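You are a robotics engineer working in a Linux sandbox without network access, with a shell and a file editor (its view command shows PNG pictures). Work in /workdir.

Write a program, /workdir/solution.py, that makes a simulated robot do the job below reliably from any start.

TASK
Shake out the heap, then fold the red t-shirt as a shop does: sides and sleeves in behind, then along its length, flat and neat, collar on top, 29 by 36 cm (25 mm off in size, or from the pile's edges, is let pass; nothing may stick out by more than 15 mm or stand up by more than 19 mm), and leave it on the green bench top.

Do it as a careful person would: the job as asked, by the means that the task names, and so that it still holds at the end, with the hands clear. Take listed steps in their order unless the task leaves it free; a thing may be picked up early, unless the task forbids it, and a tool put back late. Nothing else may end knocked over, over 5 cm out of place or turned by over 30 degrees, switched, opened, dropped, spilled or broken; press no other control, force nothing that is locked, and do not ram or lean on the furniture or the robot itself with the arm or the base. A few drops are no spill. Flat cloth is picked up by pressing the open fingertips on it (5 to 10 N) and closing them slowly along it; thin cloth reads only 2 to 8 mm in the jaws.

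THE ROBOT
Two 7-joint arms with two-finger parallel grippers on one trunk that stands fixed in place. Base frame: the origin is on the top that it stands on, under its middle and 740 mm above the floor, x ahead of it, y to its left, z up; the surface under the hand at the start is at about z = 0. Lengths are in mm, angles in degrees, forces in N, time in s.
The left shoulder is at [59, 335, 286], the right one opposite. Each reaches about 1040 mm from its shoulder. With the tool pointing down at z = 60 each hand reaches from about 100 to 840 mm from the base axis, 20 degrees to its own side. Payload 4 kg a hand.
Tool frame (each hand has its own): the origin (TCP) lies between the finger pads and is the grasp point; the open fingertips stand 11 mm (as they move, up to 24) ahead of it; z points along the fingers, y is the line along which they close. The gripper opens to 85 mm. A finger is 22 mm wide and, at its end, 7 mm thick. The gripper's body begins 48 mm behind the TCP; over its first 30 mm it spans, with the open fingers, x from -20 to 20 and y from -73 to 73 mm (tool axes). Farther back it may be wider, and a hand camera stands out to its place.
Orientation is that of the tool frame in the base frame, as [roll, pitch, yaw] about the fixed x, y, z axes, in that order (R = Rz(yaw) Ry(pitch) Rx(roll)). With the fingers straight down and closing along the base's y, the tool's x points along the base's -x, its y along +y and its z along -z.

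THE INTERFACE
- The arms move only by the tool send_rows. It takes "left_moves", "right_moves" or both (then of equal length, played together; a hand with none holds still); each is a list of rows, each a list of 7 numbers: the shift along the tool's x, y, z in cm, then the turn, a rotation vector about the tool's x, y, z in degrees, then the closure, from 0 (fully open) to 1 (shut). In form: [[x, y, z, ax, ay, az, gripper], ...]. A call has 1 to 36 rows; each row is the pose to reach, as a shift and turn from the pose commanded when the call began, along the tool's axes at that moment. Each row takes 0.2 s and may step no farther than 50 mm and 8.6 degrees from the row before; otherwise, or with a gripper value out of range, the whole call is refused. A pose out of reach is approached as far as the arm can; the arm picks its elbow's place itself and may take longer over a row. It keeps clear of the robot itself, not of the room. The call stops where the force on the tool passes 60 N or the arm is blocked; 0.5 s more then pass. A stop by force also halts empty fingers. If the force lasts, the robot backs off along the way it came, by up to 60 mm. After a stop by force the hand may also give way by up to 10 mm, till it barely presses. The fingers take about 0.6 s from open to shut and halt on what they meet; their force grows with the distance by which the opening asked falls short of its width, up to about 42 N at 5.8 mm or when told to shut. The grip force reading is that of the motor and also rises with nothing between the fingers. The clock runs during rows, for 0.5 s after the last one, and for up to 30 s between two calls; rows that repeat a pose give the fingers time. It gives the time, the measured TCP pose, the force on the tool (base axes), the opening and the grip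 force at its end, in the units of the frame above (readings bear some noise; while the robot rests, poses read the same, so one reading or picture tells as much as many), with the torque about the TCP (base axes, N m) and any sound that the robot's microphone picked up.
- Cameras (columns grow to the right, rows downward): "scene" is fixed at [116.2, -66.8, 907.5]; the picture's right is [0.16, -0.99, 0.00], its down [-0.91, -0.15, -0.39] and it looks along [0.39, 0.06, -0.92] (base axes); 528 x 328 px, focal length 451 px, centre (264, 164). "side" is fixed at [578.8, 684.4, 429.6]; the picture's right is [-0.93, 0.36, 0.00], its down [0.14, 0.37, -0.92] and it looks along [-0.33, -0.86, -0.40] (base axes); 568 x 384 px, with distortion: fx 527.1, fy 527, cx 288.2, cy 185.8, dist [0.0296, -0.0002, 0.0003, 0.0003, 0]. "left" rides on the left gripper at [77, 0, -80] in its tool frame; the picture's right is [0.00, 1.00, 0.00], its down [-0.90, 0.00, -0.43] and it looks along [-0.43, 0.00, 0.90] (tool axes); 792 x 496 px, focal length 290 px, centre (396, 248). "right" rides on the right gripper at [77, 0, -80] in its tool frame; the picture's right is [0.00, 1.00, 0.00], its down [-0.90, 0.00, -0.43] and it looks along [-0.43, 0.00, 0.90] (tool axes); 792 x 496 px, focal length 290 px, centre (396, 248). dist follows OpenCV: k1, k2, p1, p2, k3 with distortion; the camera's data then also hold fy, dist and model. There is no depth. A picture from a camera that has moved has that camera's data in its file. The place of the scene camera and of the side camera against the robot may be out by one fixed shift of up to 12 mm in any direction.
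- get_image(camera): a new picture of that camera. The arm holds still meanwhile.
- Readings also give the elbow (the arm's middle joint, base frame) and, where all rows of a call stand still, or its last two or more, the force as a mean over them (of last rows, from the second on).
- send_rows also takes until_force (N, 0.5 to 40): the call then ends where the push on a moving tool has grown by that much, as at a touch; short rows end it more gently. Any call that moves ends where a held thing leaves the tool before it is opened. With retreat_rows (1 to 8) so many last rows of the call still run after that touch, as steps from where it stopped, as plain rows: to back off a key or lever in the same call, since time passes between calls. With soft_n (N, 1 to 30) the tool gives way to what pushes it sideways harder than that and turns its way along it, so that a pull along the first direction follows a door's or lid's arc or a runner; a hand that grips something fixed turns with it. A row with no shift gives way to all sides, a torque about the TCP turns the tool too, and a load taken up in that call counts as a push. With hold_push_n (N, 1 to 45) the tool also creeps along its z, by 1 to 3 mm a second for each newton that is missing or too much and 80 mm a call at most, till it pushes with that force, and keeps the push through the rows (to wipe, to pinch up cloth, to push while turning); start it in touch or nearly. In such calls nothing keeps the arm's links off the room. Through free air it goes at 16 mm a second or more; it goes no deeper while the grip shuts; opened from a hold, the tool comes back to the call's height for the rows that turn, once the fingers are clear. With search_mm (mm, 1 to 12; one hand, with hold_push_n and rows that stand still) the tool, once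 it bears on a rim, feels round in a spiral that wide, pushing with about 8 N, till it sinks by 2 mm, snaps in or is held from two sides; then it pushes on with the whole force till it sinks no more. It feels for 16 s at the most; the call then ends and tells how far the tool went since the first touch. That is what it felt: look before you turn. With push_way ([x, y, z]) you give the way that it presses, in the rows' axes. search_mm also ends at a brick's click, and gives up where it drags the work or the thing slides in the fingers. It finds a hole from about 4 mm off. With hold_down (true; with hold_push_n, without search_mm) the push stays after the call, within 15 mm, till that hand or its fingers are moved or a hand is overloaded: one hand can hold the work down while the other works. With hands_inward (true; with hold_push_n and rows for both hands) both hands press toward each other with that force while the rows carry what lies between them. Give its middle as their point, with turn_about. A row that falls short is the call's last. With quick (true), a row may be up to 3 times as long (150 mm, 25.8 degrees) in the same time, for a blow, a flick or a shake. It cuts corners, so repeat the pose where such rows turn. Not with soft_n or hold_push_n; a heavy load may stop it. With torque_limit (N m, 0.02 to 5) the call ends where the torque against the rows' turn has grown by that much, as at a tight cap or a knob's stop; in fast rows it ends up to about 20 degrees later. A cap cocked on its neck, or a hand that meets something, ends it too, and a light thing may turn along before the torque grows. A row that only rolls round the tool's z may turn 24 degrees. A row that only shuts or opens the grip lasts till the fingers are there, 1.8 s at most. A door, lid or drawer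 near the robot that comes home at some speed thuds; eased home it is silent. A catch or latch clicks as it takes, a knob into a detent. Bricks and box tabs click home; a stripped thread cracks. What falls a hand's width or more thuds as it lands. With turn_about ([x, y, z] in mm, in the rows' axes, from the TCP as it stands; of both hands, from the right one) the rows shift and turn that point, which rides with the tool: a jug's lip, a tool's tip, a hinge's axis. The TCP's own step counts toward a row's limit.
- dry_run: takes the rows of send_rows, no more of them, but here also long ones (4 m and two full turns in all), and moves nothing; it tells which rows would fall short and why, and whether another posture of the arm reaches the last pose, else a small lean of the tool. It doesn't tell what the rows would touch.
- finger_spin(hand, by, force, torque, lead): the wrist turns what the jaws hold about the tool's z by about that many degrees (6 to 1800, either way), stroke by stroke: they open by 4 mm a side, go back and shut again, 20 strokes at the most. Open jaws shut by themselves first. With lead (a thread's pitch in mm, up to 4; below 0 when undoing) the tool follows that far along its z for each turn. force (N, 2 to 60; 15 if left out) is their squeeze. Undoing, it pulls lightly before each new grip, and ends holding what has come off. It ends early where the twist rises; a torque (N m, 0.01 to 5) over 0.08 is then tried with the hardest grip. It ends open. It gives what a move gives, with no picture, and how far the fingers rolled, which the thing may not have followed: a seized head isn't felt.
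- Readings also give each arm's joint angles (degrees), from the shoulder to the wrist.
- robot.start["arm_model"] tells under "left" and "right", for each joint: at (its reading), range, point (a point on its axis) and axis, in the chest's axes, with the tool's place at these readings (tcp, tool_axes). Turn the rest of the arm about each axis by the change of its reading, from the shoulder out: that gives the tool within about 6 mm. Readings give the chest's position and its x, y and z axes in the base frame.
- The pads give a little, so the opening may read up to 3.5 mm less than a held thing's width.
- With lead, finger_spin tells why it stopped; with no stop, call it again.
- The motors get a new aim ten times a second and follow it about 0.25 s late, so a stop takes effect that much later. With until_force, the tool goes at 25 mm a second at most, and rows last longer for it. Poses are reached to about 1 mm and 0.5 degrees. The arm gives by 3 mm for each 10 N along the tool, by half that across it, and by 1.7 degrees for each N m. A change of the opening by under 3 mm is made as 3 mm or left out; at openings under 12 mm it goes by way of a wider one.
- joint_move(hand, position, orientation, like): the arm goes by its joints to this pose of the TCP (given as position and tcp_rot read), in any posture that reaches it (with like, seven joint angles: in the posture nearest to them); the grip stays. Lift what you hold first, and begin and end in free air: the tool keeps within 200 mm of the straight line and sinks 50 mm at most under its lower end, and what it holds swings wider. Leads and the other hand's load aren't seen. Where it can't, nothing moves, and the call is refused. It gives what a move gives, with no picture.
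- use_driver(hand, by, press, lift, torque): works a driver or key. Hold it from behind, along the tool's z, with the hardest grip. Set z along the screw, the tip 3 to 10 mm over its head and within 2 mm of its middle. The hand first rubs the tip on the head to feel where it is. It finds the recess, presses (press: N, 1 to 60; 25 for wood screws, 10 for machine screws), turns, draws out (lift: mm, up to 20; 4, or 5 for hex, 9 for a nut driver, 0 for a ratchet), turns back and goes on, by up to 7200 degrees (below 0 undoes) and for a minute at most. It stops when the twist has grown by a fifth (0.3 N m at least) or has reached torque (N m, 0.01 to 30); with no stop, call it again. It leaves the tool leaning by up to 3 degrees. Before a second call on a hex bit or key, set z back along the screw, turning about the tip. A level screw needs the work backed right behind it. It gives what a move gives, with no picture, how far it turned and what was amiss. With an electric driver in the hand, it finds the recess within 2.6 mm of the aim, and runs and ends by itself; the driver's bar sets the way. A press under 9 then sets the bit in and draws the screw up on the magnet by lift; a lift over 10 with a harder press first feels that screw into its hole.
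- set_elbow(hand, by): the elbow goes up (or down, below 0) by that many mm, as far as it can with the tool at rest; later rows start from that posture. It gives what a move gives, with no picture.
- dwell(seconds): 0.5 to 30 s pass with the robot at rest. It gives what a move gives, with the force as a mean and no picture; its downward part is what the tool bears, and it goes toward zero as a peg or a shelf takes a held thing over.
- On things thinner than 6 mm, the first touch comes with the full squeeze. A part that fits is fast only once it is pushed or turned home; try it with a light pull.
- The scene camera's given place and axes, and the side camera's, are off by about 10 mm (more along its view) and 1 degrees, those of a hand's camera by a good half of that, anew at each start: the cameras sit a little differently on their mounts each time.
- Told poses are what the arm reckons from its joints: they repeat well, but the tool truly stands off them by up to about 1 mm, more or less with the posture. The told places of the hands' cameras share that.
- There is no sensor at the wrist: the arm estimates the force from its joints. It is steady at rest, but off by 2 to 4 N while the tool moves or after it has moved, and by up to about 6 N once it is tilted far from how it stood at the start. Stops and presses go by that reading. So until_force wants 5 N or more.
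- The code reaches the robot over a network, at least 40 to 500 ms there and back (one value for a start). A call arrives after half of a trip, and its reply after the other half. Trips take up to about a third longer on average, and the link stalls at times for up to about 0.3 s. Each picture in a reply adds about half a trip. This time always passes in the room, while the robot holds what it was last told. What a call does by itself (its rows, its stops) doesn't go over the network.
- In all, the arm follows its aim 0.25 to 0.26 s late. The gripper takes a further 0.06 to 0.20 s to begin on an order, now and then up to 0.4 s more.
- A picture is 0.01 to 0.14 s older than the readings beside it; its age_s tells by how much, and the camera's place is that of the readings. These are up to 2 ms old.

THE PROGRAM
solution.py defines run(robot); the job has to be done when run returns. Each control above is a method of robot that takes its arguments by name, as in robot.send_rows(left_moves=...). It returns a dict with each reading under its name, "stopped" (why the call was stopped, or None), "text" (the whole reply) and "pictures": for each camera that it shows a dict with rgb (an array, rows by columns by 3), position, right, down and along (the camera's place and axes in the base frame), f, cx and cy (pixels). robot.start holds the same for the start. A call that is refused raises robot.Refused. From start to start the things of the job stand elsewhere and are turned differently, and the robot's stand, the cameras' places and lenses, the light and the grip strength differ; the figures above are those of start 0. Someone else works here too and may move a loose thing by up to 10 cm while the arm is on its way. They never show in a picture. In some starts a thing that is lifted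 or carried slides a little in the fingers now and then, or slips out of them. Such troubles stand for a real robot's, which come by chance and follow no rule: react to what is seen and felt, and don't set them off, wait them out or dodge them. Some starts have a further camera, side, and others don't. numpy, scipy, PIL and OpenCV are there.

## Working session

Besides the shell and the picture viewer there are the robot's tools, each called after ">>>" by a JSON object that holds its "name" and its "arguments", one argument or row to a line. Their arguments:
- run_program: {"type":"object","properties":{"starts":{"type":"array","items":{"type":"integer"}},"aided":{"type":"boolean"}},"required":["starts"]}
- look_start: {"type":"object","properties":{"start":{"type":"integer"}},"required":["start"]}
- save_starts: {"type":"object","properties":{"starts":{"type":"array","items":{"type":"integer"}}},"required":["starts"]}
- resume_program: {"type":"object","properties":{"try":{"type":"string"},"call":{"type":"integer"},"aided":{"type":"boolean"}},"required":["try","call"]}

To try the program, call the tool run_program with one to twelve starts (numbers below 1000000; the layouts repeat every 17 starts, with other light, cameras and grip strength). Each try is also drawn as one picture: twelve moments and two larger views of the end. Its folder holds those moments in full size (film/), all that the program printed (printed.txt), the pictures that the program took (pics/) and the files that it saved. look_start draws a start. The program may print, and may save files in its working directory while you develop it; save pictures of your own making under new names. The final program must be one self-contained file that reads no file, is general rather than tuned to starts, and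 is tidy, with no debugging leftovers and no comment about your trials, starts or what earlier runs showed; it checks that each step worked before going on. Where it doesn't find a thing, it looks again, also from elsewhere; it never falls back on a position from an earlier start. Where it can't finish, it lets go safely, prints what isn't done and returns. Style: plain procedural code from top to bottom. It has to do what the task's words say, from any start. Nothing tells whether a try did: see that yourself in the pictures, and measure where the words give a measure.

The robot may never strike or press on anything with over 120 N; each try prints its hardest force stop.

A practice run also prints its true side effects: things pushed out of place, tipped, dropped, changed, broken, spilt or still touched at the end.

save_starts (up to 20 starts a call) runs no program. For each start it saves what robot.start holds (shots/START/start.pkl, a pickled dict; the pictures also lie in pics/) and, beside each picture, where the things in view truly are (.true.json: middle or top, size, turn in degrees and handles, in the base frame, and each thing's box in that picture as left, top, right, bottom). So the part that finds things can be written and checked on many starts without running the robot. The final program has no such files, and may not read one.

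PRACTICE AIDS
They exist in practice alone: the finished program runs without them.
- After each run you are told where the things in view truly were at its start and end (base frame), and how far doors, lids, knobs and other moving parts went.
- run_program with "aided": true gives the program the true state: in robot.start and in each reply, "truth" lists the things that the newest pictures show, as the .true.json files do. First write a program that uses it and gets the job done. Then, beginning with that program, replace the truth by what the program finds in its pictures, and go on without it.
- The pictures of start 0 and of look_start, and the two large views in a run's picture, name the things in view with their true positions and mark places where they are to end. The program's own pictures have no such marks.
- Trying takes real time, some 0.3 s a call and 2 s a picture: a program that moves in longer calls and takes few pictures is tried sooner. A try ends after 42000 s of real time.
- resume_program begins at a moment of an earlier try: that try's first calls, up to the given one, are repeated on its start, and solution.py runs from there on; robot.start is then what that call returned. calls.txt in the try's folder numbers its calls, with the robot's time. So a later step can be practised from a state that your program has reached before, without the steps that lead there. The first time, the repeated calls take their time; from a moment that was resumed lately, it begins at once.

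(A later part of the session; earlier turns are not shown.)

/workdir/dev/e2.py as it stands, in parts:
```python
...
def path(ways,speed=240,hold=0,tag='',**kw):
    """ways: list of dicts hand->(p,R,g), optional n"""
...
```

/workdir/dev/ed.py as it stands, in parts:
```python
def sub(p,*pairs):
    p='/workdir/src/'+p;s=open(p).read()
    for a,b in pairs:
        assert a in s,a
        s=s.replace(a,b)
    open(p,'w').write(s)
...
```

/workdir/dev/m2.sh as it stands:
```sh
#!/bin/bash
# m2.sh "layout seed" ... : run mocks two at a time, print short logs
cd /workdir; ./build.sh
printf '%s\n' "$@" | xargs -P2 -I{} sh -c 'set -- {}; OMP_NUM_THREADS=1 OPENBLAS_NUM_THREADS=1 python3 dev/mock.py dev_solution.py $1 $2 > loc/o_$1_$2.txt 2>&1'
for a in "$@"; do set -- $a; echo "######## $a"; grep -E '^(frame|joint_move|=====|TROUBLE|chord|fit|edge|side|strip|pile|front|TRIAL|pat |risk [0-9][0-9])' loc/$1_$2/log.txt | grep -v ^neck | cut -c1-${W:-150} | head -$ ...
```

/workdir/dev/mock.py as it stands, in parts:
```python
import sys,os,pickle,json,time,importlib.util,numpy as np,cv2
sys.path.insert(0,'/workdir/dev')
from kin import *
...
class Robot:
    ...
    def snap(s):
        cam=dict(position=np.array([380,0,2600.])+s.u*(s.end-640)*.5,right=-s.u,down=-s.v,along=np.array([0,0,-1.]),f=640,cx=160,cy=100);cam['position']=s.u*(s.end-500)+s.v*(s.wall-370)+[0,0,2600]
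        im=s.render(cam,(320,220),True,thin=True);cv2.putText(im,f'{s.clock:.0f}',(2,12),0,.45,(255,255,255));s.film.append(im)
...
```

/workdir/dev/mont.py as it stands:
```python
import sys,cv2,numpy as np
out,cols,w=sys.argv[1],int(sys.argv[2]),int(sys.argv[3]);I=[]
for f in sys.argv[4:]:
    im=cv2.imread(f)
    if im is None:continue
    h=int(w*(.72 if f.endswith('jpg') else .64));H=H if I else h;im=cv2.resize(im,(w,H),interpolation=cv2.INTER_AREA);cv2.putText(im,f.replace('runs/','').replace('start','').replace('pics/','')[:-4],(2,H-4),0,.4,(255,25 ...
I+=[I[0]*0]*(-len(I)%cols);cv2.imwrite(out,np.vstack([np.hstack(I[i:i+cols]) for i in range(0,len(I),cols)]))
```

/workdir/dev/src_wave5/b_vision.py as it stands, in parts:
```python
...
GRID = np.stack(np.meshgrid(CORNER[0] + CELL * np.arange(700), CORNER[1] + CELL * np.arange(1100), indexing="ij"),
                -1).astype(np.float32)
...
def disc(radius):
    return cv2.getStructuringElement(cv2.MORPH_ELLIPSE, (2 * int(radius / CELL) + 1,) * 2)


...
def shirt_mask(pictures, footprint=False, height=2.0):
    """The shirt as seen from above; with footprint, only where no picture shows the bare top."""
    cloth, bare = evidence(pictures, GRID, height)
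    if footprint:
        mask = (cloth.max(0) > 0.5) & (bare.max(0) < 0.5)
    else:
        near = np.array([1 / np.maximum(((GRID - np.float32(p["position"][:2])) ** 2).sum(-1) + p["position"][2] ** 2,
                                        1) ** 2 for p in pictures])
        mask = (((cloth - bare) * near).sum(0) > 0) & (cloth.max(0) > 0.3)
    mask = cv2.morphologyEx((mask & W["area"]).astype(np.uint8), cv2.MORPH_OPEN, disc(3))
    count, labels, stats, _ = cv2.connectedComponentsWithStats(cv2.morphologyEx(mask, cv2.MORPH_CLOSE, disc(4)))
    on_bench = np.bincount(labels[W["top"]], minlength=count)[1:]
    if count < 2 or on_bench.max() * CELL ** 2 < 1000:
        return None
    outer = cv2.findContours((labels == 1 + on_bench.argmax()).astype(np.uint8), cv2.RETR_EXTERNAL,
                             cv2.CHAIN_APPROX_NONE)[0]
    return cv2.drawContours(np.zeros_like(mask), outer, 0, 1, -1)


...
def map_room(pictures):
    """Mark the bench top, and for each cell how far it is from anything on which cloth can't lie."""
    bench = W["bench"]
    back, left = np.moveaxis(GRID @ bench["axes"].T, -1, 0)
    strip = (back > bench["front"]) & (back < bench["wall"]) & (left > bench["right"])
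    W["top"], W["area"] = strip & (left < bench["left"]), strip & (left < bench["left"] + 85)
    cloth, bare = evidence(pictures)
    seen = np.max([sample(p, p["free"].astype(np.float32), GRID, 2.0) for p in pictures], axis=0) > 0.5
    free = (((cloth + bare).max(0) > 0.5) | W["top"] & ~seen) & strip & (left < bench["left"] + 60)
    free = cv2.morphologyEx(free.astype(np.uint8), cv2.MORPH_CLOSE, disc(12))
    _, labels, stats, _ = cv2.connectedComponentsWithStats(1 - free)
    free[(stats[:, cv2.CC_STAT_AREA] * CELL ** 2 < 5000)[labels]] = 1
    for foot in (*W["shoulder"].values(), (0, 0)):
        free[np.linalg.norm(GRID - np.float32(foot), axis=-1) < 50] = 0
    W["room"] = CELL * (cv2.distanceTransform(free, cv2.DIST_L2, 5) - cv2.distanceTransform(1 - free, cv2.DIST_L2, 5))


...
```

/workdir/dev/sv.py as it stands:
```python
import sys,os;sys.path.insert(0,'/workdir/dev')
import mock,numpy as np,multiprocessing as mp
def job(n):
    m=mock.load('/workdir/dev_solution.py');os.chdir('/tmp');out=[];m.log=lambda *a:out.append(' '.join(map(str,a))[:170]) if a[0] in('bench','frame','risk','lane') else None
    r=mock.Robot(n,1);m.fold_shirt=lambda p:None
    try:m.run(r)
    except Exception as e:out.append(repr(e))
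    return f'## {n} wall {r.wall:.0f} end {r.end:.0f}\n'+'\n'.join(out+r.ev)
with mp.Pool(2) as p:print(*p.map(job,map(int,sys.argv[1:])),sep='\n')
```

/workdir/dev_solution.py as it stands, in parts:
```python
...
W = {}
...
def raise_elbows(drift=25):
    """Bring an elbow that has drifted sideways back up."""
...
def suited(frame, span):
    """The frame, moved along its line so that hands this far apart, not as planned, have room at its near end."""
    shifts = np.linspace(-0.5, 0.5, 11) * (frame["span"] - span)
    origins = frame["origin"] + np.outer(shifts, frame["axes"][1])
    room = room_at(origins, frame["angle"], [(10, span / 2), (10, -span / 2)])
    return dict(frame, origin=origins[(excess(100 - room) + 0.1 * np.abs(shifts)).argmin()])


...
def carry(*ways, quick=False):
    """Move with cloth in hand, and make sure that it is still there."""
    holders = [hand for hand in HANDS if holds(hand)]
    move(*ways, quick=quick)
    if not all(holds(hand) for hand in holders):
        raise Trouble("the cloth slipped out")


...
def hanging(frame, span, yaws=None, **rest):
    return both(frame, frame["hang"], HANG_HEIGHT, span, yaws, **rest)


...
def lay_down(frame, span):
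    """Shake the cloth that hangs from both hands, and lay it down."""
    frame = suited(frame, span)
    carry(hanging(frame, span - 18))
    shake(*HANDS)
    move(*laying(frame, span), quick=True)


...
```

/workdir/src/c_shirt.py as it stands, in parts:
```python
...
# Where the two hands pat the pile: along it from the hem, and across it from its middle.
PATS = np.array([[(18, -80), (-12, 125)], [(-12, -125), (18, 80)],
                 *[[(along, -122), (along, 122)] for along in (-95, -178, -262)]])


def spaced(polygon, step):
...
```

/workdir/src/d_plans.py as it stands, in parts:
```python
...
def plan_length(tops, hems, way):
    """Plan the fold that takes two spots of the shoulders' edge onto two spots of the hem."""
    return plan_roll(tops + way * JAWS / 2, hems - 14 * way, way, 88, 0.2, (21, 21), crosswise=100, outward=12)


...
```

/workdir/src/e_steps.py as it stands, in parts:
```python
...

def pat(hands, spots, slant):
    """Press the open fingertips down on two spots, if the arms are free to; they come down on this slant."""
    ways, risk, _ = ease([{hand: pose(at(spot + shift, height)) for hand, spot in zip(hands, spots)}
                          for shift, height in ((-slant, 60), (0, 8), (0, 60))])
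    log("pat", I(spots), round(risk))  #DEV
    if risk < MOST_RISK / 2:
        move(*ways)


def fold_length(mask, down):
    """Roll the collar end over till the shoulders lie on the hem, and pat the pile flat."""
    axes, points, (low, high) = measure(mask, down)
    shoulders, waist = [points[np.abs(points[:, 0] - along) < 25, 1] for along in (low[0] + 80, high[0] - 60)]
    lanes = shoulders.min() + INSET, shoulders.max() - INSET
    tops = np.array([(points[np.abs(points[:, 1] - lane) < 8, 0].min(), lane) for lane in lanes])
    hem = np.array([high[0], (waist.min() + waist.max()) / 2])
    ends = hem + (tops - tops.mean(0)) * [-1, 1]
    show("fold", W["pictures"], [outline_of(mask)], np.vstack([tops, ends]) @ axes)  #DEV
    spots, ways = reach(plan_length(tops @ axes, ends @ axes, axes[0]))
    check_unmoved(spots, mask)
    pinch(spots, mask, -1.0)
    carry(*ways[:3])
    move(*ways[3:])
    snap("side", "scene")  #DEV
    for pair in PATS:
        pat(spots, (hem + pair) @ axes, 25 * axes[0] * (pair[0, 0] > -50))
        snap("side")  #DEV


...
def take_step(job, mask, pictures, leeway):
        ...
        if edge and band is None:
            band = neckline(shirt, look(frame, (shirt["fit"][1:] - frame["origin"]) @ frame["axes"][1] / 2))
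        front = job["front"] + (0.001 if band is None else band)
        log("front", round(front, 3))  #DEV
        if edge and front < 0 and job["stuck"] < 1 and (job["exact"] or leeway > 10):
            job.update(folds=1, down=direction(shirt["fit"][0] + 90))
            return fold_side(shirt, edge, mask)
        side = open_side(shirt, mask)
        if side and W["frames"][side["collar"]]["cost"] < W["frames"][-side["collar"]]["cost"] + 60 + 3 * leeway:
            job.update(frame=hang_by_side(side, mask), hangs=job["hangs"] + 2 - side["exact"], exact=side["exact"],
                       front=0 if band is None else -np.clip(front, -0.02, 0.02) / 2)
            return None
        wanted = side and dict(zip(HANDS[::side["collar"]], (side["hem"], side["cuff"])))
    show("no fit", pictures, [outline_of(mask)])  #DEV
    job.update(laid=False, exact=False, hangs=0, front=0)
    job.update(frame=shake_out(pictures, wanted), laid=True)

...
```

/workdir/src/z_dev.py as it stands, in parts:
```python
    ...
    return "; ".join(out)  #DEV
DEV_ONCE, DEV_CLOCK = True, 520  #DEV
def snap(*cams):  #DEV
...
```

```bash
cd /workdir; sed -i "s/in('bench','frame','risk','lane')/in('bench','frame','risk','lane','try','crosswise')/" dev/sv.py; OMP_NUM_THREADS=1 timeout 550 python3 dev/sv.py 6 3 1 4 7 14 2>&1 | grep -E '^##|^(try|frame) (1|-1)|^cross|Err|rror' | sed "s/'//g; s/cost: //; s/origin: //; s/angle: //; s/extent: //" | cut -c1-120 | tr '\n' '@' | sed 's/crosswise \([0-9]*\)@/X\1 /g' | tr '@' '\n'
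```

```text
## 6 wall 688 end 390
try 1 584 {10, [165, -160], 15, 527} [585, 430] [(2, 0), (0, 0), (0, 0)]
frame 1 {11, [165, -160], 15, 527} [585, 430]
X100 try -1 584 {50, [195, -136], 6, 443} [475, 435] [(2, 0), (13, 0), (105, 0)]
X100 try -1 584 {50, [215, -136], 0, 430} [440, 440] [(2, 0), (13, 0), (103, 0)]
X100 try -1 584 {51, [165, -160], -9, 500} [450, 545] [(2, 0), (4, 0), (111, 3)]
X100 try -1 584 {52, [135, -148], -3, 493} [505, 535] [(2, 0), (0, 1), (108, 2)]
X100 try -1 584 {54, [165, -148], 3, 473} [505, 475] [(2, 0), (12, 0), (107, 0)]
X100 try -1 584 {55, [120, -160], 3, 503} [550, 520] [(2, 0), (4, 0), (110, 2)]
frame -1 {107, [135, -148], -3, 493} [505, 535]
## 3 wall 538 end 540
X100 try 1 584 {195, [100, 164], -6, 388} [380, 420] [(3, 0), (17, 1), (109, 1)]
X100 try 1 584 {206, [110, 152], 0, 385} [395, 395] [(2, 0), (19, 1), (110, 1)]
X100 try 1 584 {220, [105, 200], -3, 391} [385, 415] [(6, 1), (16, 0), (108, 1)]
X25 X25 try 1 584 {226, [50, 20], 24, 490} [530, 370] [(368, 86), (25, 0), (29, 6)]
try 1 584 {237, [80, 140], -9, 393} [385, 425] [(5, 1), (12, 0), (28, 7)]
frame 1 {259, [80, 140], -9, 393} [385, 425]
try -1 584 {192, [100, 152], -6, 428} [380, 440] [(3, 0), (21, 1), (7, 1)]
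frame -1 {207, [100, 152], -6, 428} [380, 440]
X10 ## 1 wall 438 end 739
X100 try 1 584 {148, [130, 248], 0, 510} [560, 400] [(1, 0), (2, 0), (106, 1)]
X100 try 1 584 {162, [125, 224], 6, 510} [560, 400] [(0, 0), (1, 0), (110, 1)]
X100 try 1 584 {163, [150, 272], -6, 510} [560, 400] [(5, 0), (4, 0), (103, 0)]
X100 try 1 584 {167, [125, 248], -9, 510} [560, 400] [(10, 1), (4, 0), (105, 0)]
X100 try 1 584 {173, [155, 224], 12, 487} [525, 390] [(0, 0), (6, 1), (130, 7)]
X100 try 1 584 {174, [105, 224], -3, 510} [560, 400] [(5, 1), (3, 0), (107, 0)]
frame 1 {202, [130, 248], 0, 510} [560, 400]
try -1 584 {115, [115, 284], -48, 497} [510, 540] [(347, 85), (2, 0), (37, 5)]
try -1 584 {141, [120, 236], -3, 403} [435, 395] [(4, 0), (0, 0), (8, 0)]
frame -1 {147, [120, 236], -3, 403} [435, 395]
X10 X10 ## 4 wall 488 end 690
X100 try 1 584 {68, [115, 164], -15, 510} [560, 400] [(5, 1), (5, 0), (103, 1)]
X100 try 1 584 {74, [130, 188], -9, 513} [565, 405] [(2, 0), (3, 0), (103, 0)]
X100 try 1 584 {81, [110, 164], -6, 510} [560, 400] [(0, 0), (3, 0), (109, 1)]
X100 try 1 584 {89, [125, 176], 0, 513} [565, 405] [(0, 0), (1, 0), (107, 0)]
X100 try 1 584 {93, [140, 188], -18, 510} [560, 400] [(14, 4), (5, 0), (100, 1)]
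X100 try 1 584 {96, [155, 212], -12, 513} [565, 405] [(5, 0), (4, 0), (100, 1)]
frame 1 {125, [115, 164], -15, 510} [560, 400]
try -1 584 {102, [115, 284], -48, 530} [560, 590] [(341, 84), (3, 0), (34, 4)]
try -1 584 {115, [115, 164], -15, 408} [440, 400] [(5, 2), (0, 0), (2, 0)]
frame -1 {118, [115, 164], -15, 408} [440, 400]
X10 X10 ## 7 wall 538 end 640
X100 try 1 584 {31, [140, 152], -18, 530} [590, 430] [(5, 3), (0, 0), (104, 0)]
X100 try 1 584 {33, [160, 152], -24, 527} [585, 425] [(8, 4), (0, 0), (101, 0)]
try 1 584 {37, [165, 128], -30, 520} [575, 420] [(78, 21), (2, 0), (16, 3)]
X100 try 1 584 {39, [150, 164], -12, 527} [585, 425] [(0, 1), (0, 0), (102, 0)]
X100 try 1 584 {41, [195, 152], -27, 513} [565, 405] [(9, 4), (6, 0), (100, 0)]
try 1 584 {47, [135, 116], -27, 527} [585, 425] [(18, 6), (0, 0), (11, 2)]
frame 1 {61, [135, 116], -27, 527} [585, 425]
X25 try -1 584 {81, [160, 116], -33, 433} [465, 425] [(55, 7), (9, 0), (5, 1)]
try -1 584 {82, [175, 104], -39, 438} [470, 430] [(75, 20), (13, 0), (58, 15)]
X25 try -1 584 {83, [90, -4], -45, 430} [440, 440] [(411, 83), (16, 1), (439, 99)]
try -1 584 {85, [135, 116], -27, 433} [465, 425] [(18, 6), (4, 0), (3, 0)]
X25 try -1 584 {88, [210, 92], -42, 416} [440, 410] [(119, 22), (15, 0), (10, 2)]
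frame -1 {98, [135, 116], -27, 433} [465, 425]
X10 ## 14 wall 438 end 640
X100 try 1 584 {181, [120, 224], -3, 457} [480, 385] [(4, 0), (10, 1), (109, 3)]
X100 try 1 584 {185, [105, 212], -9, 500} [545, 385] [(9, 2), (8, 1), (106, 1)]
X100 try 1 584 {201, [125, 236], -12, 487} [525, 390] [(12, 2), (9, 1), (104, 1)]
X100 try 1 584 {229, [90, 176], -12, 490} [530, 370] [(7, 3), (10, 0), (115, 4)]
frame 1 {242, [120, 224], -3, 457} [480, 385]
try -1 584 {211, [120, 284], -51, 507} [495, 555] [(285, 65), (21, 2), (42, 7)]
try -1 584 {230, [100, 296], -45, 500} [545, 545] [(334, 81), (26, 4), (61, 11)]
X25 try -1 584 {271, [125, 284], -60, 530} [460, 590] [(293, 64), (32, 7), (129, 22)]
X50 try -1 584 {289, [155, 260], -57, 507} [430, 555] [(383, 76), (10, 1), (41, 7)]
X100 try -1 584 {326, [170, 128], -39, 358} [390, 350] [(109, 25), (16, 1), (123, 7)]
X25 try -1 584 {328, [150, 272], -66, 520} [415, 575] [(391, 91), (44, 9), (133, 25)]
frame -1 {385, [120, 284], -51, 507} [495, 555]
X10 X10 X10 
```

```bash
cd /workdir; cat > /tmp/e3.py <<'E'
import sys; sys.path.insert(0,'/workdir/dev')
from ed import *
sub('b_vision.py',
 ("""    mask = cv2.morphologyEx((mask & W["area"]).astype(np.uint8), cv2.MORPH_OPEN, disc(3))
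""","""    mask = cv2.morphologyEx((mask & W["area"]).astype(np.uint8), cv2.MORPH_OPEN, disc(3))
    mask |= cv2.morphologyEx(mask, cv2.MORPH_CLOSE, disc(30)) & ((cloth + bare).max(0) < 0.3)
"""),
 ("""        free[np.linalg.norm(GRID - np.float32(foot), axis=-1) < 50] = 0
""","""        taken = np.linalg.norm(GRID - np.float32(foot), axis=-1) < 50
        free[taken], W["area"][taken] = 0, False
"""))
sub('c_shirt.py',
 ("""PATS = np.array([[(18, -80), (-12, 125)], [(-12, -125), (18, 80)],
                 *[[(along, -122), (along, 122)] for along in (-95, -178, -262)]])
""","""PATS = np.array([[(18, -80), (-12, 125)], [(-12, -125), (18, 80)],
                 *[[(along, -122), (along, 122)] for along in (-95, -178, -250, -294)],
                 [(-288, -45), (-275, 128)], [(-275, -128), (-288, 45)]])
"""))
sub('e_steps.py',
 ("def pat(hands, spots, slant):","def pat(hands, spots, slant, low=8):"),
 ("(0, 8), (0, 60))])","(0, low), (0, 60))])"),
 ("""        snap("side")  #DEV
""","""    snap("side", "scene")  #DEV
    for pair in PATS: pat(spots, (hem + pair) @ axes, 0, 3)  #DEV
"""))
E
python3 /tmp/e3.py; sed -n 1,173p dev/mock.py | cut -c1-260 | grep -n "def \|SLIP\|environ" ; HUNG=1 N=40 timeout 570 dev/m2.sh "0 1" "4 1" 2>&1 | grep -v "^fit\|^side\|^frame" | cut -c1-140
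```

```text
7:def tipz(w):return 11+53*(np.cos(np.arcsin((w/2-5.1)/57))-.755)
10:def box(c,h):return (c+BV*h)[BT]
11:def tube(a,b,r,n=10):
18:def heap(seed):
34:    def __init__(s,n,seed=0,aided=True,state=None,**ck):
38:        s.c=c=CL.Cloth(**(ck or (dict(bend=.0005,comp=.006,h=2.6,muc=.5,mut=.6) if os.environ.get('HUNG') else dict(h=2.6))));x=heap(seed)[:,:3];x=Rot.from_euler('z',rng.uniform(0,6.3)).apply(x-x.mean(0)*[1,1,0])+np.array(tr[1]['centre'])*[1,1,0];x-=s.v*max(0,
43:        s.still=99;s.awake=0;s.film=[];s.ev=[];s.cpu=None;s.comp=0;s.lastsp=None;s.slip=float(os.environ.get('SLIP',0));s.lost=False;s.layers=1;s.sticky=None
46:    def truth(s):
51:    def rep(s,stopped=None):
59:    def forces(s):
67:    def balls(s,h):
71:    def tick(s,T=.1):
81:            if s.held[h] and s.slip and s.w[h]<1 and p[2]>80 and s.rng.random()<s.slip*T:s.held[h]=None;s.lost=True;s.ev.append(f'{s.clock:.1f} {h} SLIP')
99:    def enter(s):
102:    def snap(s):
105:    def send_rows(s,left_moves=None,right_moves=None,quick=False,hold_push_n=None,until_force=None,**k):
127:    def dwell(s,seconds):
131:    def set_elbow(s,hand,by):
140:    def joint_move(s,hand,position,orientation,like):
144:    def render(s,cam,size,tint=False,thin=False):
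164:    def pic(s,k):
170:    def get_image(s,camera):
######## 0 1
===== {'folds': 0, 'hangs': 0, 'stuck': 0} 23.8
edge [17, 22] bow 8 share 1.0 M 485
front -0.01
===== {'folds': 1, 'hangs': 0, 'stuck': 0} 39.5
strip [665, 259] [8, 2] [2, 4] widths [240, 249, 258, 258, 259, 261, 262, 261, 253]
chord 569 4.3
chord 518 4.3
chord 534 4.3
===== {'folds': 0, 'hangs': 0, 'stuck': 0} 145.8
edge [170, 192] bow 52 share 0.6 M 489
front -0.121
===== {'folds': 0, 'hangs': np.int64(2), 'stuck': 0} 180.6
edge [95, 236] bow 73 share 0.52 M 475
front -0.01
===== {'folds': 0, 'hangs': np.int64(4), 'stuck': 0} 211.1
edge [32, 154] bow 46 share 0.55 M 477
front -0.013
===== {'folds': 0, 'hangs': np.int64(6), 'stuck': 0} 241.8
edge [-115, 410] bow 99 share 0.57 M 459
front -0.014
TROUBLE the held thing left the tool
===== {'folds': 0, 'hangs': np.int64(6), 'stuck': 0.5} 262.1
The fold is untidy; beginning anew.
Trouble: the held thing left the tool; letting go and looking again.
Trouble: the way is not free; letting go and looking again.
Not done: the shirt is not folded.
249.0 left TORN
clock 540 awake 426 compute 57.0 real 508
######## 4 1
===== {'folds': 0, 'hangs': 0, 'stuck': 0} 24.0
edge [18, 21] bow 4 share 1.0 M 485
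front -0.008
===== {'folds': 1, 'hangs': 0, 'stuck': 0} 40.3
strip [667, 275] [7, 3] [2, 3] widths [264, 267, 268, 270, 275, 279, 275, 278, 266]
risk 12 strain 2.4 left joint 4 4 row 2 at [233, 439, 9, -12, 42, 9, 2]; arms 6 row/balls [7, 4, 2] at [229, 423, -1, -12, 9, 9, 2] [422, 38
pat [[100, -184], [307, -204]] 0
pat [[64, -144], [256, -222]] 0
pat [[87, -64], [323, -122]] 0
pat [[106, 17], [343, -42]] 0
pat [[124, 87], [361, 28]] 0
pat [[134, 129], [371, 71]] 0
pat [[208, 105], [372, 51]] 0
pat [[124, 112], [295, 84]] 0
pat [[100, -184], [307, -204]] 1
pat [[64, -144], [256, -222]] 1
pat [[87, -64], [323, -122]] 0
pat [[106, 17], [343, -42]] 0
pat [[124, 87], [361, 28]] 0
pat [[134, 129], [371, 71]] 0
pat [[208, 105], [372, 51]] 0
pat [[124, 112], [295, 84]] 0
===== {'folds': 2, 'hangs': 0, 'stuck': 0} 93.7
pile [339, 303] [4, 3] [6, 9] widths [304, 311, 301, 290]
The shirt is shaken out and folded.
clock 94 awake 51 compute 80.3 real 143
```

```bash
cd /workdir; grep -E "^cross|^#|^    T " loc/4_1/log.txt | awk '/fold_side/{f=1} f' | sed -E 's/^    T \[\[.*\]\] \[[^]]*\]/   T/' | cut -c1-60 | tr '\n' ' ' | sed 's/#/\n#/g' | cut -c1-110; python3 dev/mont.py v/b.png 3 480 loc/4_1/s0*.jpg
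```

```text
#fold_side:1314 rows 14 clock 34.7 dt 3.5 real 3 miss 0      T 0.51 54 
#fold_side:1315 rows 10 clock 37.4 dt 2.7 real 2 miss 0      T 0.51 25 
#travel:905 rows 11 clock 40.3 dt 2.9 real 0 miss 0      T 0.51 25 crosswise 100 
#reach:980 rows 14 clock 45.1 dt 4.8 real 1 miss 0      T 0.51 25 
#pinch:1014 rows 12 clock 48.7 dt 3.6 real 3 miss 1      T 0.49 58 
#fold_length:1356 rows 18 clock 53.1 dt 4.4 real 6 miss 1      T 0.25 64 
#fold_length:1357 rows 9 clock 55.6 dt 2.5 real 3 miss 1      T 0.28 34 
#pat:1341 rows 7 clock 57.7 dt 2.1 real 2 miss 1      T 0.28 34 
#pat:1341 rows 6 clock 59.6 dt 1.9 real 2 miss 1      T 0.28 34 
#pat:1341 rows 7 clock 61.7 dt 2.1 real 3 miss 1      T 0.28 34 
#pat:1341 rows 6 clock 63.6 dt 1.9 real 2 miss 1      T 0.28 34 
#pat:1341 rows 6 clock 65.5 dt 1.9 real 2 miss 1      T 0.28 33 
#pat:1341 rows 6 clock 67.4 dt 1.9 real 2 miss 1      T 0.28 33 
#pat:1341 rows 8 clock 69.7 dt 2.3 real 2 miss 0      T 0.28 33 
#pat:1341 rows 6 clock 71.6 dt 1.9 real 2 miss 1      T 0.28 33 
#pat:1341 rows 11 clock 74.6 dt 3.0 real 4 miss 1      T 0.28 34 
#pat:1341 rows 6 clock 76.5 dt 1.9 real 2 miss 1      T 0.29 34 
#pat:1341 rows 7 clock 78.7 dt 2.2 real 3 miss 1      T 0.28 33 
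#pat:1341 rows 6 clock 80.6 dt 1.9 real 2 miss 1      T 0.28 29 
#pat:1341 rows 6 clock 82.5 dt 1.9 real 2 miss 1      T 0.28 31 
#pat:1341 rows 5 clock 84.2 dt 1.7 real 2 miss 1      T 0.28 29 
#pat:1341 rows 8 clock 86.5 dt 2.3 real 3 miss 0      T 0.28 30 
#pat:1341 rows 6 clock 88.5 dt 2.0 real 3 miss 1      T 0.29 29 
#travel:905 rows 12 clock 92.0 dt 3.5 real 1 miss 0      T 0.29 29 
```

View /workdir/v/b.png

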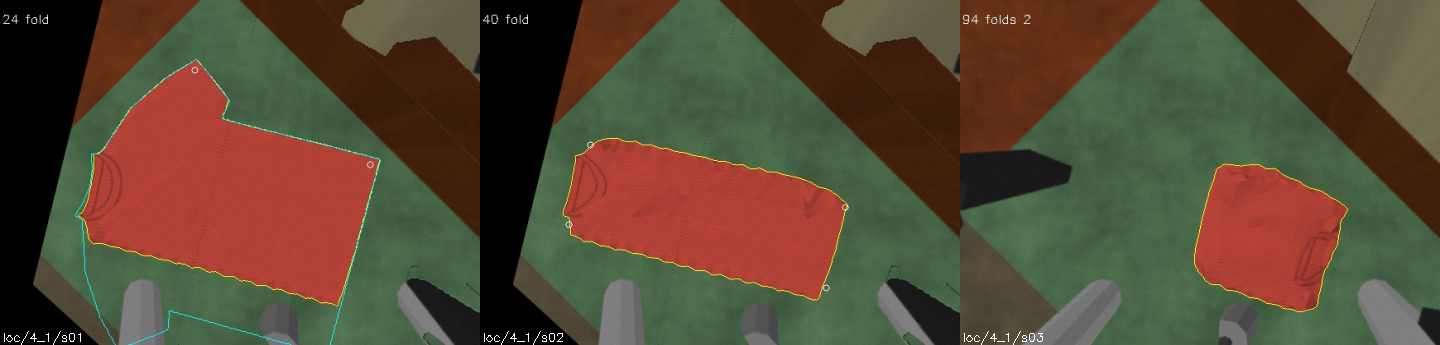

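```bash
cd /workdir; python3 - <<'E'
import sys; sys.path.insert(0,'/workdir/dev')
from ed import *
sub('d_plans.py',("crosswise=100, outward=12","crosswise=120, outward=12"))
sub('e_steps.py',('["cost"] + 60 + 3 * leeway','["cost"] + 50 + 3 * leeway'))
sub('z_dev.py',("True, 520","True, 480"))
E
N=30 timeout 575 dev/m2.sh "1 2" "9 3" 2>&1 | grep -v "^fit\|^side\|^frame\|^pat\|^front" | cut -c1-140
```

```text
######## 1 2
===== {'folds': 0, 'hangs': 0, 'stuck': 0} 18.4
chord 239 4.3
chord 523 4.3
chord 564 4.3
===== {'folds': 0, 'hangs': 0, 'stuck': 0} 128.7
edge [-106, 248] bow 5 share 0.95 M 487
chord 612 4.3
chord 562 4.3
===== {'folds': 0, 'hangs': 0, 'stuck': 0} 204.9
edge [156, 2] bow 11 share 0.62 M 487
===== {'folds': 0, 'hangs': np.int64(2), 'stuck': 0} 231.1
edge [-508, 438] bow 180 share 0.56 M 493
TROUBLE the held thing left the tool
===== {'folds': 0, 'hangs': np.int64(2), 'stuck': 0.5} 251.6
Trouble: the held thing left the tool; letting go and looking again.
Not done: the shirt is not folded.
240.1 right TORN
clock 525 awake 422 compute 110.4 real 420
######## 9 3
===== {'folds': 0, 'hangs': 0, 'stuck': 0} 18.2
chord 372 4.3
chord 577 4.3
risk 107 strain 5.2 left joint 4 4 row 21 at [230, 146, 33, 83, 0, 0, -2]; right short 39 row 0 at [497, -507, 590, -98, 0, -6, 4] q [41, 13
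TROUBLE the way is not free
===== {'folds': 0, 'hangs': 0, 'stuck': 0.5} 106.4
chord 565 4.3
chord 500 4.3
chord 582 4.3
===== {'folds': 0, 'hangs': 0, 'stuck': 0} 209.5
edge [-320, 329] bow 50 share 1.0 M 489
===== {'folds': 0, 'hangs': np.int64(2), 'stuck': 0} 237.6
edge [-6, -97] bow 24 share 0.86 M 487
===== {'folds': 0, 'hangs': np.int64(3), 'stuck': 0} 265.6
edge [3, 1] bow 5 share 0.99 M 475
===== {'folds': 1, 'hangs': np.int64(3), 'stuck': 0} 281.6
Trouble: the way is not free; letting go and looking again.
Not done: the folded shirt is not as neat as asked.
clock 333 awake 259 compute 50.2 real 288
```

```bash
cd /workdir; grep -nE "^(risk|choose|TROUBLE|stretch|frame 0|strip|pile|cross|elbow)" loc/9_3/log.txt | cut -c1-330 | head -40; awk '/^chord 577/{f=1} f' loc/9_3/log.txt | head -24 | cut -c1-170; python3 dev/mont.py v/b.png 4 400 loc/1_2/s0[5-9].jpg loc/1_2/s1[0-5].jpg  loc/9_3/$(ls loc/9_3 | grep '^s' | tail -1)
```

```text
21:choose of 16 [(10, 1, 0)] 
22:choose of 16 [(0, 0, 0)] 
23:choose of 32 [(16, 0, 0)] 
26:choose of 16 [(10, 1, 0)] 
27:choose of 16 [(0, 4, 0)] 
28:choose of 32 [(25, 2, 0)] right joint 4 4 row 18 at [218, -455, 0, -1, 42, -7, 3]
29:crosswise 120
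31:choose of 16 [(8, 2, 0)] 
32:choose of 16 [(10, 4, 0)] 
33:choose of 32 [(6, 5, 0)] 
34:crosswise 120
36:choose of 16 [(0, 2, 0)] 
37:choose of 16 [(10, 0, 3)] right room 13 row 12 at [652, -413, 110, 78, 42, 3, 14]
38:choose of 32 [(10, 124, 24), (14, 5, 0)] left short 14 row 13 at [241, -329, 165, -8, 49, 5, 7] q [72, 73, -3, 2, -3, 110, -66]; left joint 4 0 row 13 at [241, -329, 165, -8, 49, 5, 7]; arms 13 row/balls [16, 10, 16] at [192, -457, 110, -8, 42, 5, 8] [413, -504, 110, -10, 42, -1, -10]
39:crosswise 120
41:choose of 16 [(10, 2, 0)] 
42:choose of 16 [(0, 0, 0)] 
43:choose of 32 [(10, 53, 13), (2, 239, 58), (25, 2, 0)] left joint 4 0 row 14 at [226, -378, 127, 32, 45, 4, 10]
45:choose of 16 [(0, 2, 0)] 
46:choose of 16 [(10, 4, 0)] 
47:choose of 32 [(10, 56, 13), (2, 107, 23), (14, 6, 0)] left short 17 row 13 at [255, -312, 178, 22, 49, 5, 8] q [70, 72, 3, 2, -9, 113, -94]; left joint 4 0 row 13 at [255, -312, 178, 22, 49, 5, 8]
49:choose of 16 [(10, 1, 0)] 
50:choose of 16 [(0, 0, 0)] 
51:choose of 32 [(25, 3, 0)] right joint 4 4 row 18 at [225, -448, 0, 5, 42, -8, 2]
52:crosswise 120
55:choose of 4 [(3, 5, 0)] left joint 4 4 row 40 at [307, 286, 32, -97, 85, 2, -2]; right joint 4 4 row 39 at [244, -501, 44, -96, 85, 0, -2]
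56:choose of 16 [(4, 5, 0)] right joint 4 4 row 25 at [187, -460, 37, 87, 42, 6, -12]
57:crosswise 10
59:frame 0 {'cost': 19, 'origin': [205, -100], 'angle': -6, 'extent': 500} [465, 545]
60:choose of 4 [(3, 4, 0)] left joint 4 4 row 35 at [250, 166, 46, -90, 85, 1, -3]
61:choose of 16 [(0, 1, 0)] 
63:frame 0 {'cost': 11, 'origin': [170, -184], 'angle': 0, 'extent': 493} [535, 535]
65:choose of 1 [(0, 0, 0)] 
70:choose of 16 [(6, 0, 0)] 
89:choose of 4 [(0, 0, 0)] 
98:choose of 1 [(0, 0, 0)] 
113:elbow right [26, 15, -59, 31, 36, 64, -10] [58, 10, 8, 32, -4, 61, 2] 65.3
118:choose of 4 [(2, 0, 0)] 
127:choose of 4 [(1, 3, 0)] left joint 4 4 row 41 at [306, 287, 32, 84, 0, 0, -1]
136:stretch 597 1.3
chord 577 4.3
choose of 4 [(1, 3, 0)] left joint 4 4 row 41 at [306, 287, 32, 84, 0, 0, -1]
#shake_out:1234 rows 15 clock 80.0 dt 4.2 real 4 miss 0  
    l [677, 135, 590, 84, 0, 0, 0] F [0.7, -0.3, -0.3] w 4.3 q [25, 23, 18, 35, -12, 82, -97]
    r [618, -429, 590, -96, 0, 0, -1] F [-0.7, -0.8, -0.1] w 4.3 q [14, 20, 53, 37, -29, 96, -75]
    T [[646, 172, 599], [531, -2, 405], [660, -360, 570], [676, 25, 233]] [565, -340, 236] 0.26 631
#stretch:1037 rows 1 clock 80.9 dt 0.9 real 1 miss 1  
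    l [679, 150, 590, 84, 0, 0, 0] F [0.4, -0.9, -0.9] w 4.3 q [24, 23, 18, 35, -12, 83, -96]
    r [616, -444, 590, -96, 0, 0, -1] F [1.2, -0.3, 1.2] w 4.3 q [12, 20, 53, 38, -29, 96, -73]
    T [[646, 185, 598], [546, -3, 403], [658, -372, 577], [693, 23, 238]] [576, -345, 237] 0.26 631
stretch 597 1.3
#stretch:1037 rows 1 clock 81.8 dt 0.9 real 1 miss 1  
    l [680, 165, 590, 84, 0, 0, 0] F [-1.9, 0.4, -0.3] w 4.3 q [22, 23, 19, 35, -12, 83, -94]
    r [615, -458, 590, -96, 0, 0, -1] F [-0.6, -0.5, -1.4] w 4.3 q [11, 20, 54, 38, -29, 95, -72]
    T [[645, 199, 598], [556, -5, 406], [656, -384, 584], [685, 24, 244]] [574, -350, 240] 0.26 631
stretch 627 -0.1
#stretch:1037 rows 1 clock 82.7 dt 0.9 real 1 miss 1  
    l [682, 180, 590, 84, 0, 0, 0] F [-0.3, 0.0, -1.5] w 4.3 q [21, 23, 19, 35, -12, 84, -93]
    r [613, -473, 590, -96, 0, 0, -1] F [-0.2, -2.0, -2.3] w 4.3 q [10, 21, 54, 38, -29, 95, -70]
    T [[645, 212, 597], [577, -24, 378], [654, -398, 590], [676, 26, 250]] [577, -356, 242] 0.25 631
stretch 657 -1.3
#stretch:1037 rows 1 clock 83.6 dt 0.9 real 1 miss 1  
    l [684, 195, 590, 84, 0, 0, 0] F [0.2, -3.0, -0.9] w 4.3 q [20, 22, 19, 35, -12, 84, -92]
    r [612, -488, 590, -96, 0, 0, -1] F [0.7, 3.0, -1.2] w 4.3 q [8, 21, 54, 37, -29, 95, -69]
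```

View /workdir/v/b.png

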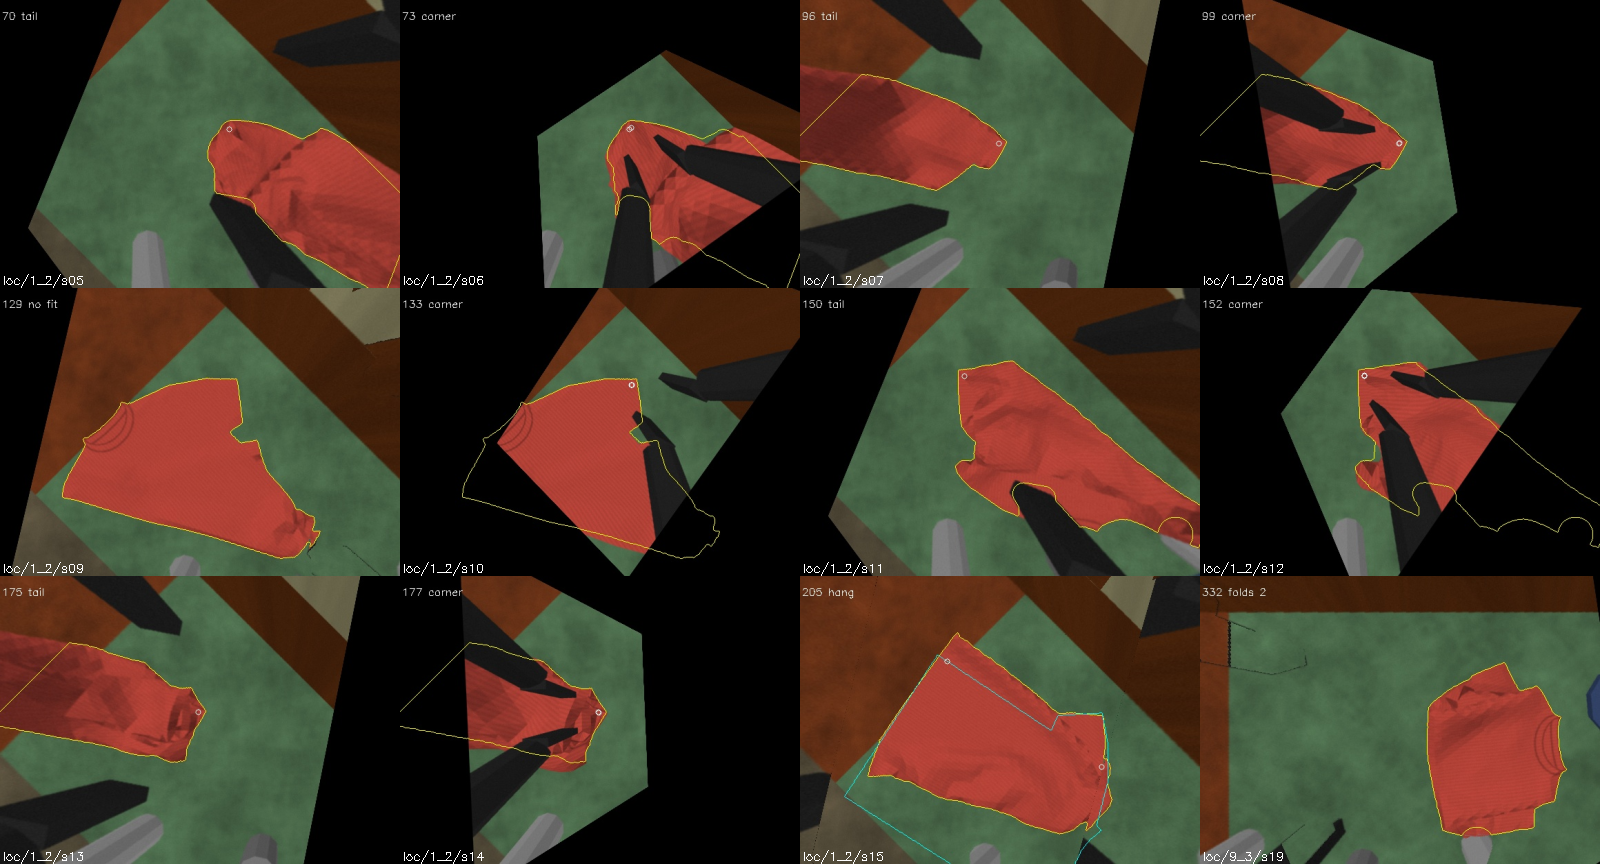

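```bash
cd /workdir; grep -nE -B22 -A3 "^risk 107" loc/9_3/log.txt | grep -v "^[0-9]*-    T" | cut -c1-420 | tail -22; awk '/^strip/{f=1} f' loc/9_3/log.txt | grep -E "^(strip|pile|cross|risk|choose)" | cut -c1-200
```

```text
138-    l [680, 165, 590, 84, 0, 0, 0] F [-1.9, 0.4, -0.3] w 4.3 q [22, 23, 19, 35, -12, 83, -94]
139-    r [615, -458, 590, -96, 0, 0, -1] F [-0.6, -0.5, -1.4] w 4.3 q [11, 20, 54, 38, -29, 95, -72]
141-stretch 627 -0.1
142-#stretch:1037 rows 1 clock 82.7 dt 0.9 real 1 miss 1  
143-    l [682, 180, 590, 84, 0, 0, 0] F [-0.3, 0.0, -1.5] w 4.3 q [21, 23, 19, 35, -12, 84, -93]
144-    r [613, -473, 590, -96, 0, 0, -1] F [-0.2, -2.0, -2.3] w 4.3 q [10, 21, 54, 38, -29, 95, -70]
146-stretch 657 -1.3
147-#stretch:1037 rows 1 clock 83.6 dt 0.9 real 1 miss 1  
148-    l [684, 195, 590, 84, 0, 0, 0] F [0.2, -3.0, -0.9] w 4.3 q [20, 22, 19, 35, -12, 84, -92]
149-    r [612, -488, 590, -96, 0, 0, -1] F [0.7, 3.0, -1.2] w 4.3 q [8, 21, 54, 37, -29, 95, -69]
151-stretch 687 6.7
152-#lay_down:1055 rows 6 clock 85.5 dt 1.9 real 1 miss 1  
153-    l [405, 137, 590, 84, 0, 0, 0] F [-1.1, -1.4, 0.6] w 4.3 q [42, 0, 13, 54, 0, 102, -113]
154-    r [405, -505, 590, -96, 0, 0, -1] F [-1.8, -0.8, 0.5] w 4.3 q [32, -5, 51, 57, 7, 101, -74]
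156-#shake:1023 rows 6 clock 88.0 dt 2.5 real 2 miss 1 {'quick': True} 
157-    l [405, 137, 590, 84, 0, 0, 0] F [-1.1, -0.5, -0.3] w 4.3 q [43, 0, 14, 54, 0, 102, -113]
158-    r [405, -505, 590, -96, 0, 0, -1] F [-1.2, -0.5, 0.1] w 4.3 q [53, -9, 62, 57, 15, 102, -79]
160:risk 107 strain 5.2 left joint 4 4 row 21 at [230, 146, 33, 83, 0, 0, -2]; right short 39 row 0 at [497, -507, 590, -98, 0, -6, 4] q [41, 13, 85, 49, -17, 102, -63]; right joint 4 0 row 3 at [705, -514, 590, -104, 0, -18, 14]; right room 0 row 4 at [705, -514, 544, -106, 0, -17, 12]
161-TROUBLE the way is not free
162-choose of 1 [(0, 0, 0)] 
163-#travel:905 rows 9 clock 91.0 dt 3.0 real 3 miss 0  
strip [681, 286] [15, 4] [4, 3] widths [286, 287, 285, 283, 283, 282, 283, 284, 291]
choose of 32 [(16, 4, 0)] 
risk 2 strain 0.0 arms 16 row/balls [4, 9, 10] at [423, -266, 8, 10, 42, -3, 4] [181, -301, 8, 8, 42, 6, 2]
risk 0 strain 31.2 
risk 0 strain 3.0 
risk 0 strain 12.6 
risk 2 strain 11.7 right joint 4 3 row 2 at [164, -187, 3, 6, 42, 4, 1]
risk 0 strain 2.7 
risk 1 strain 14.3 right joint 4 4 row 3 at [161, -206, 3, 6, 42, 4, 1]
choose of 4 [(1, 3, 0)] 
pile [398, 463] [4, 7] [12, 21] widths [425, 449, 484, 417, 322]
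```

```bash
cd /workdir; python3 - <<'E'
import sys; sys.path.insert(0,'/workdir/dev')
from ed import *
sub('d_hands.py',("""    frame = suited(frame, span)
    carry(hanging(frame, span - 18))
""","""    frame = suited(frame, span)
    raise_elbows(35)
    carry(hanging(frame, span - 18))
"""))
E
./build.sh; ./build.sh solution.py; python3 -c "import ast;ast.parse(open('solution.py').read())"; rm -rf dev/src_wave6; cp -r src dev/src_wave6
cat > dev/bg.sh <<'E'
#!/bin/bash
# bg.sh file "layout seed slip" ... : background mocks for crash hunting
cd /workdir; f=$1; shift
printf '%s\n' "$@" | xargs -P2 -I{} sh -c "set -- {}; SLIP=\$3 OMP_NUM_THREADS=1 OPENBLAS_NUM_THREADS=1 python3 dev/mock.py $f \$1 \$2 > loc/o_\$1_\$2.txt 2>&1"
E
chmod +x dev/bg.sh; cp dev_solution.py dev/w6.py
L=(); for s in 21 22; do for n in 0 1 3 4 6 7 9 12 13 14 16 5; do L+=("$n $s $([ $s = 22 ] && echo 0.004 || echo 0)"); done; done
nohup setsid dev/bg.sh dev/w6.py "${L[@]}" > /dev/null 2>&1 &
```

```text
(no output)
```

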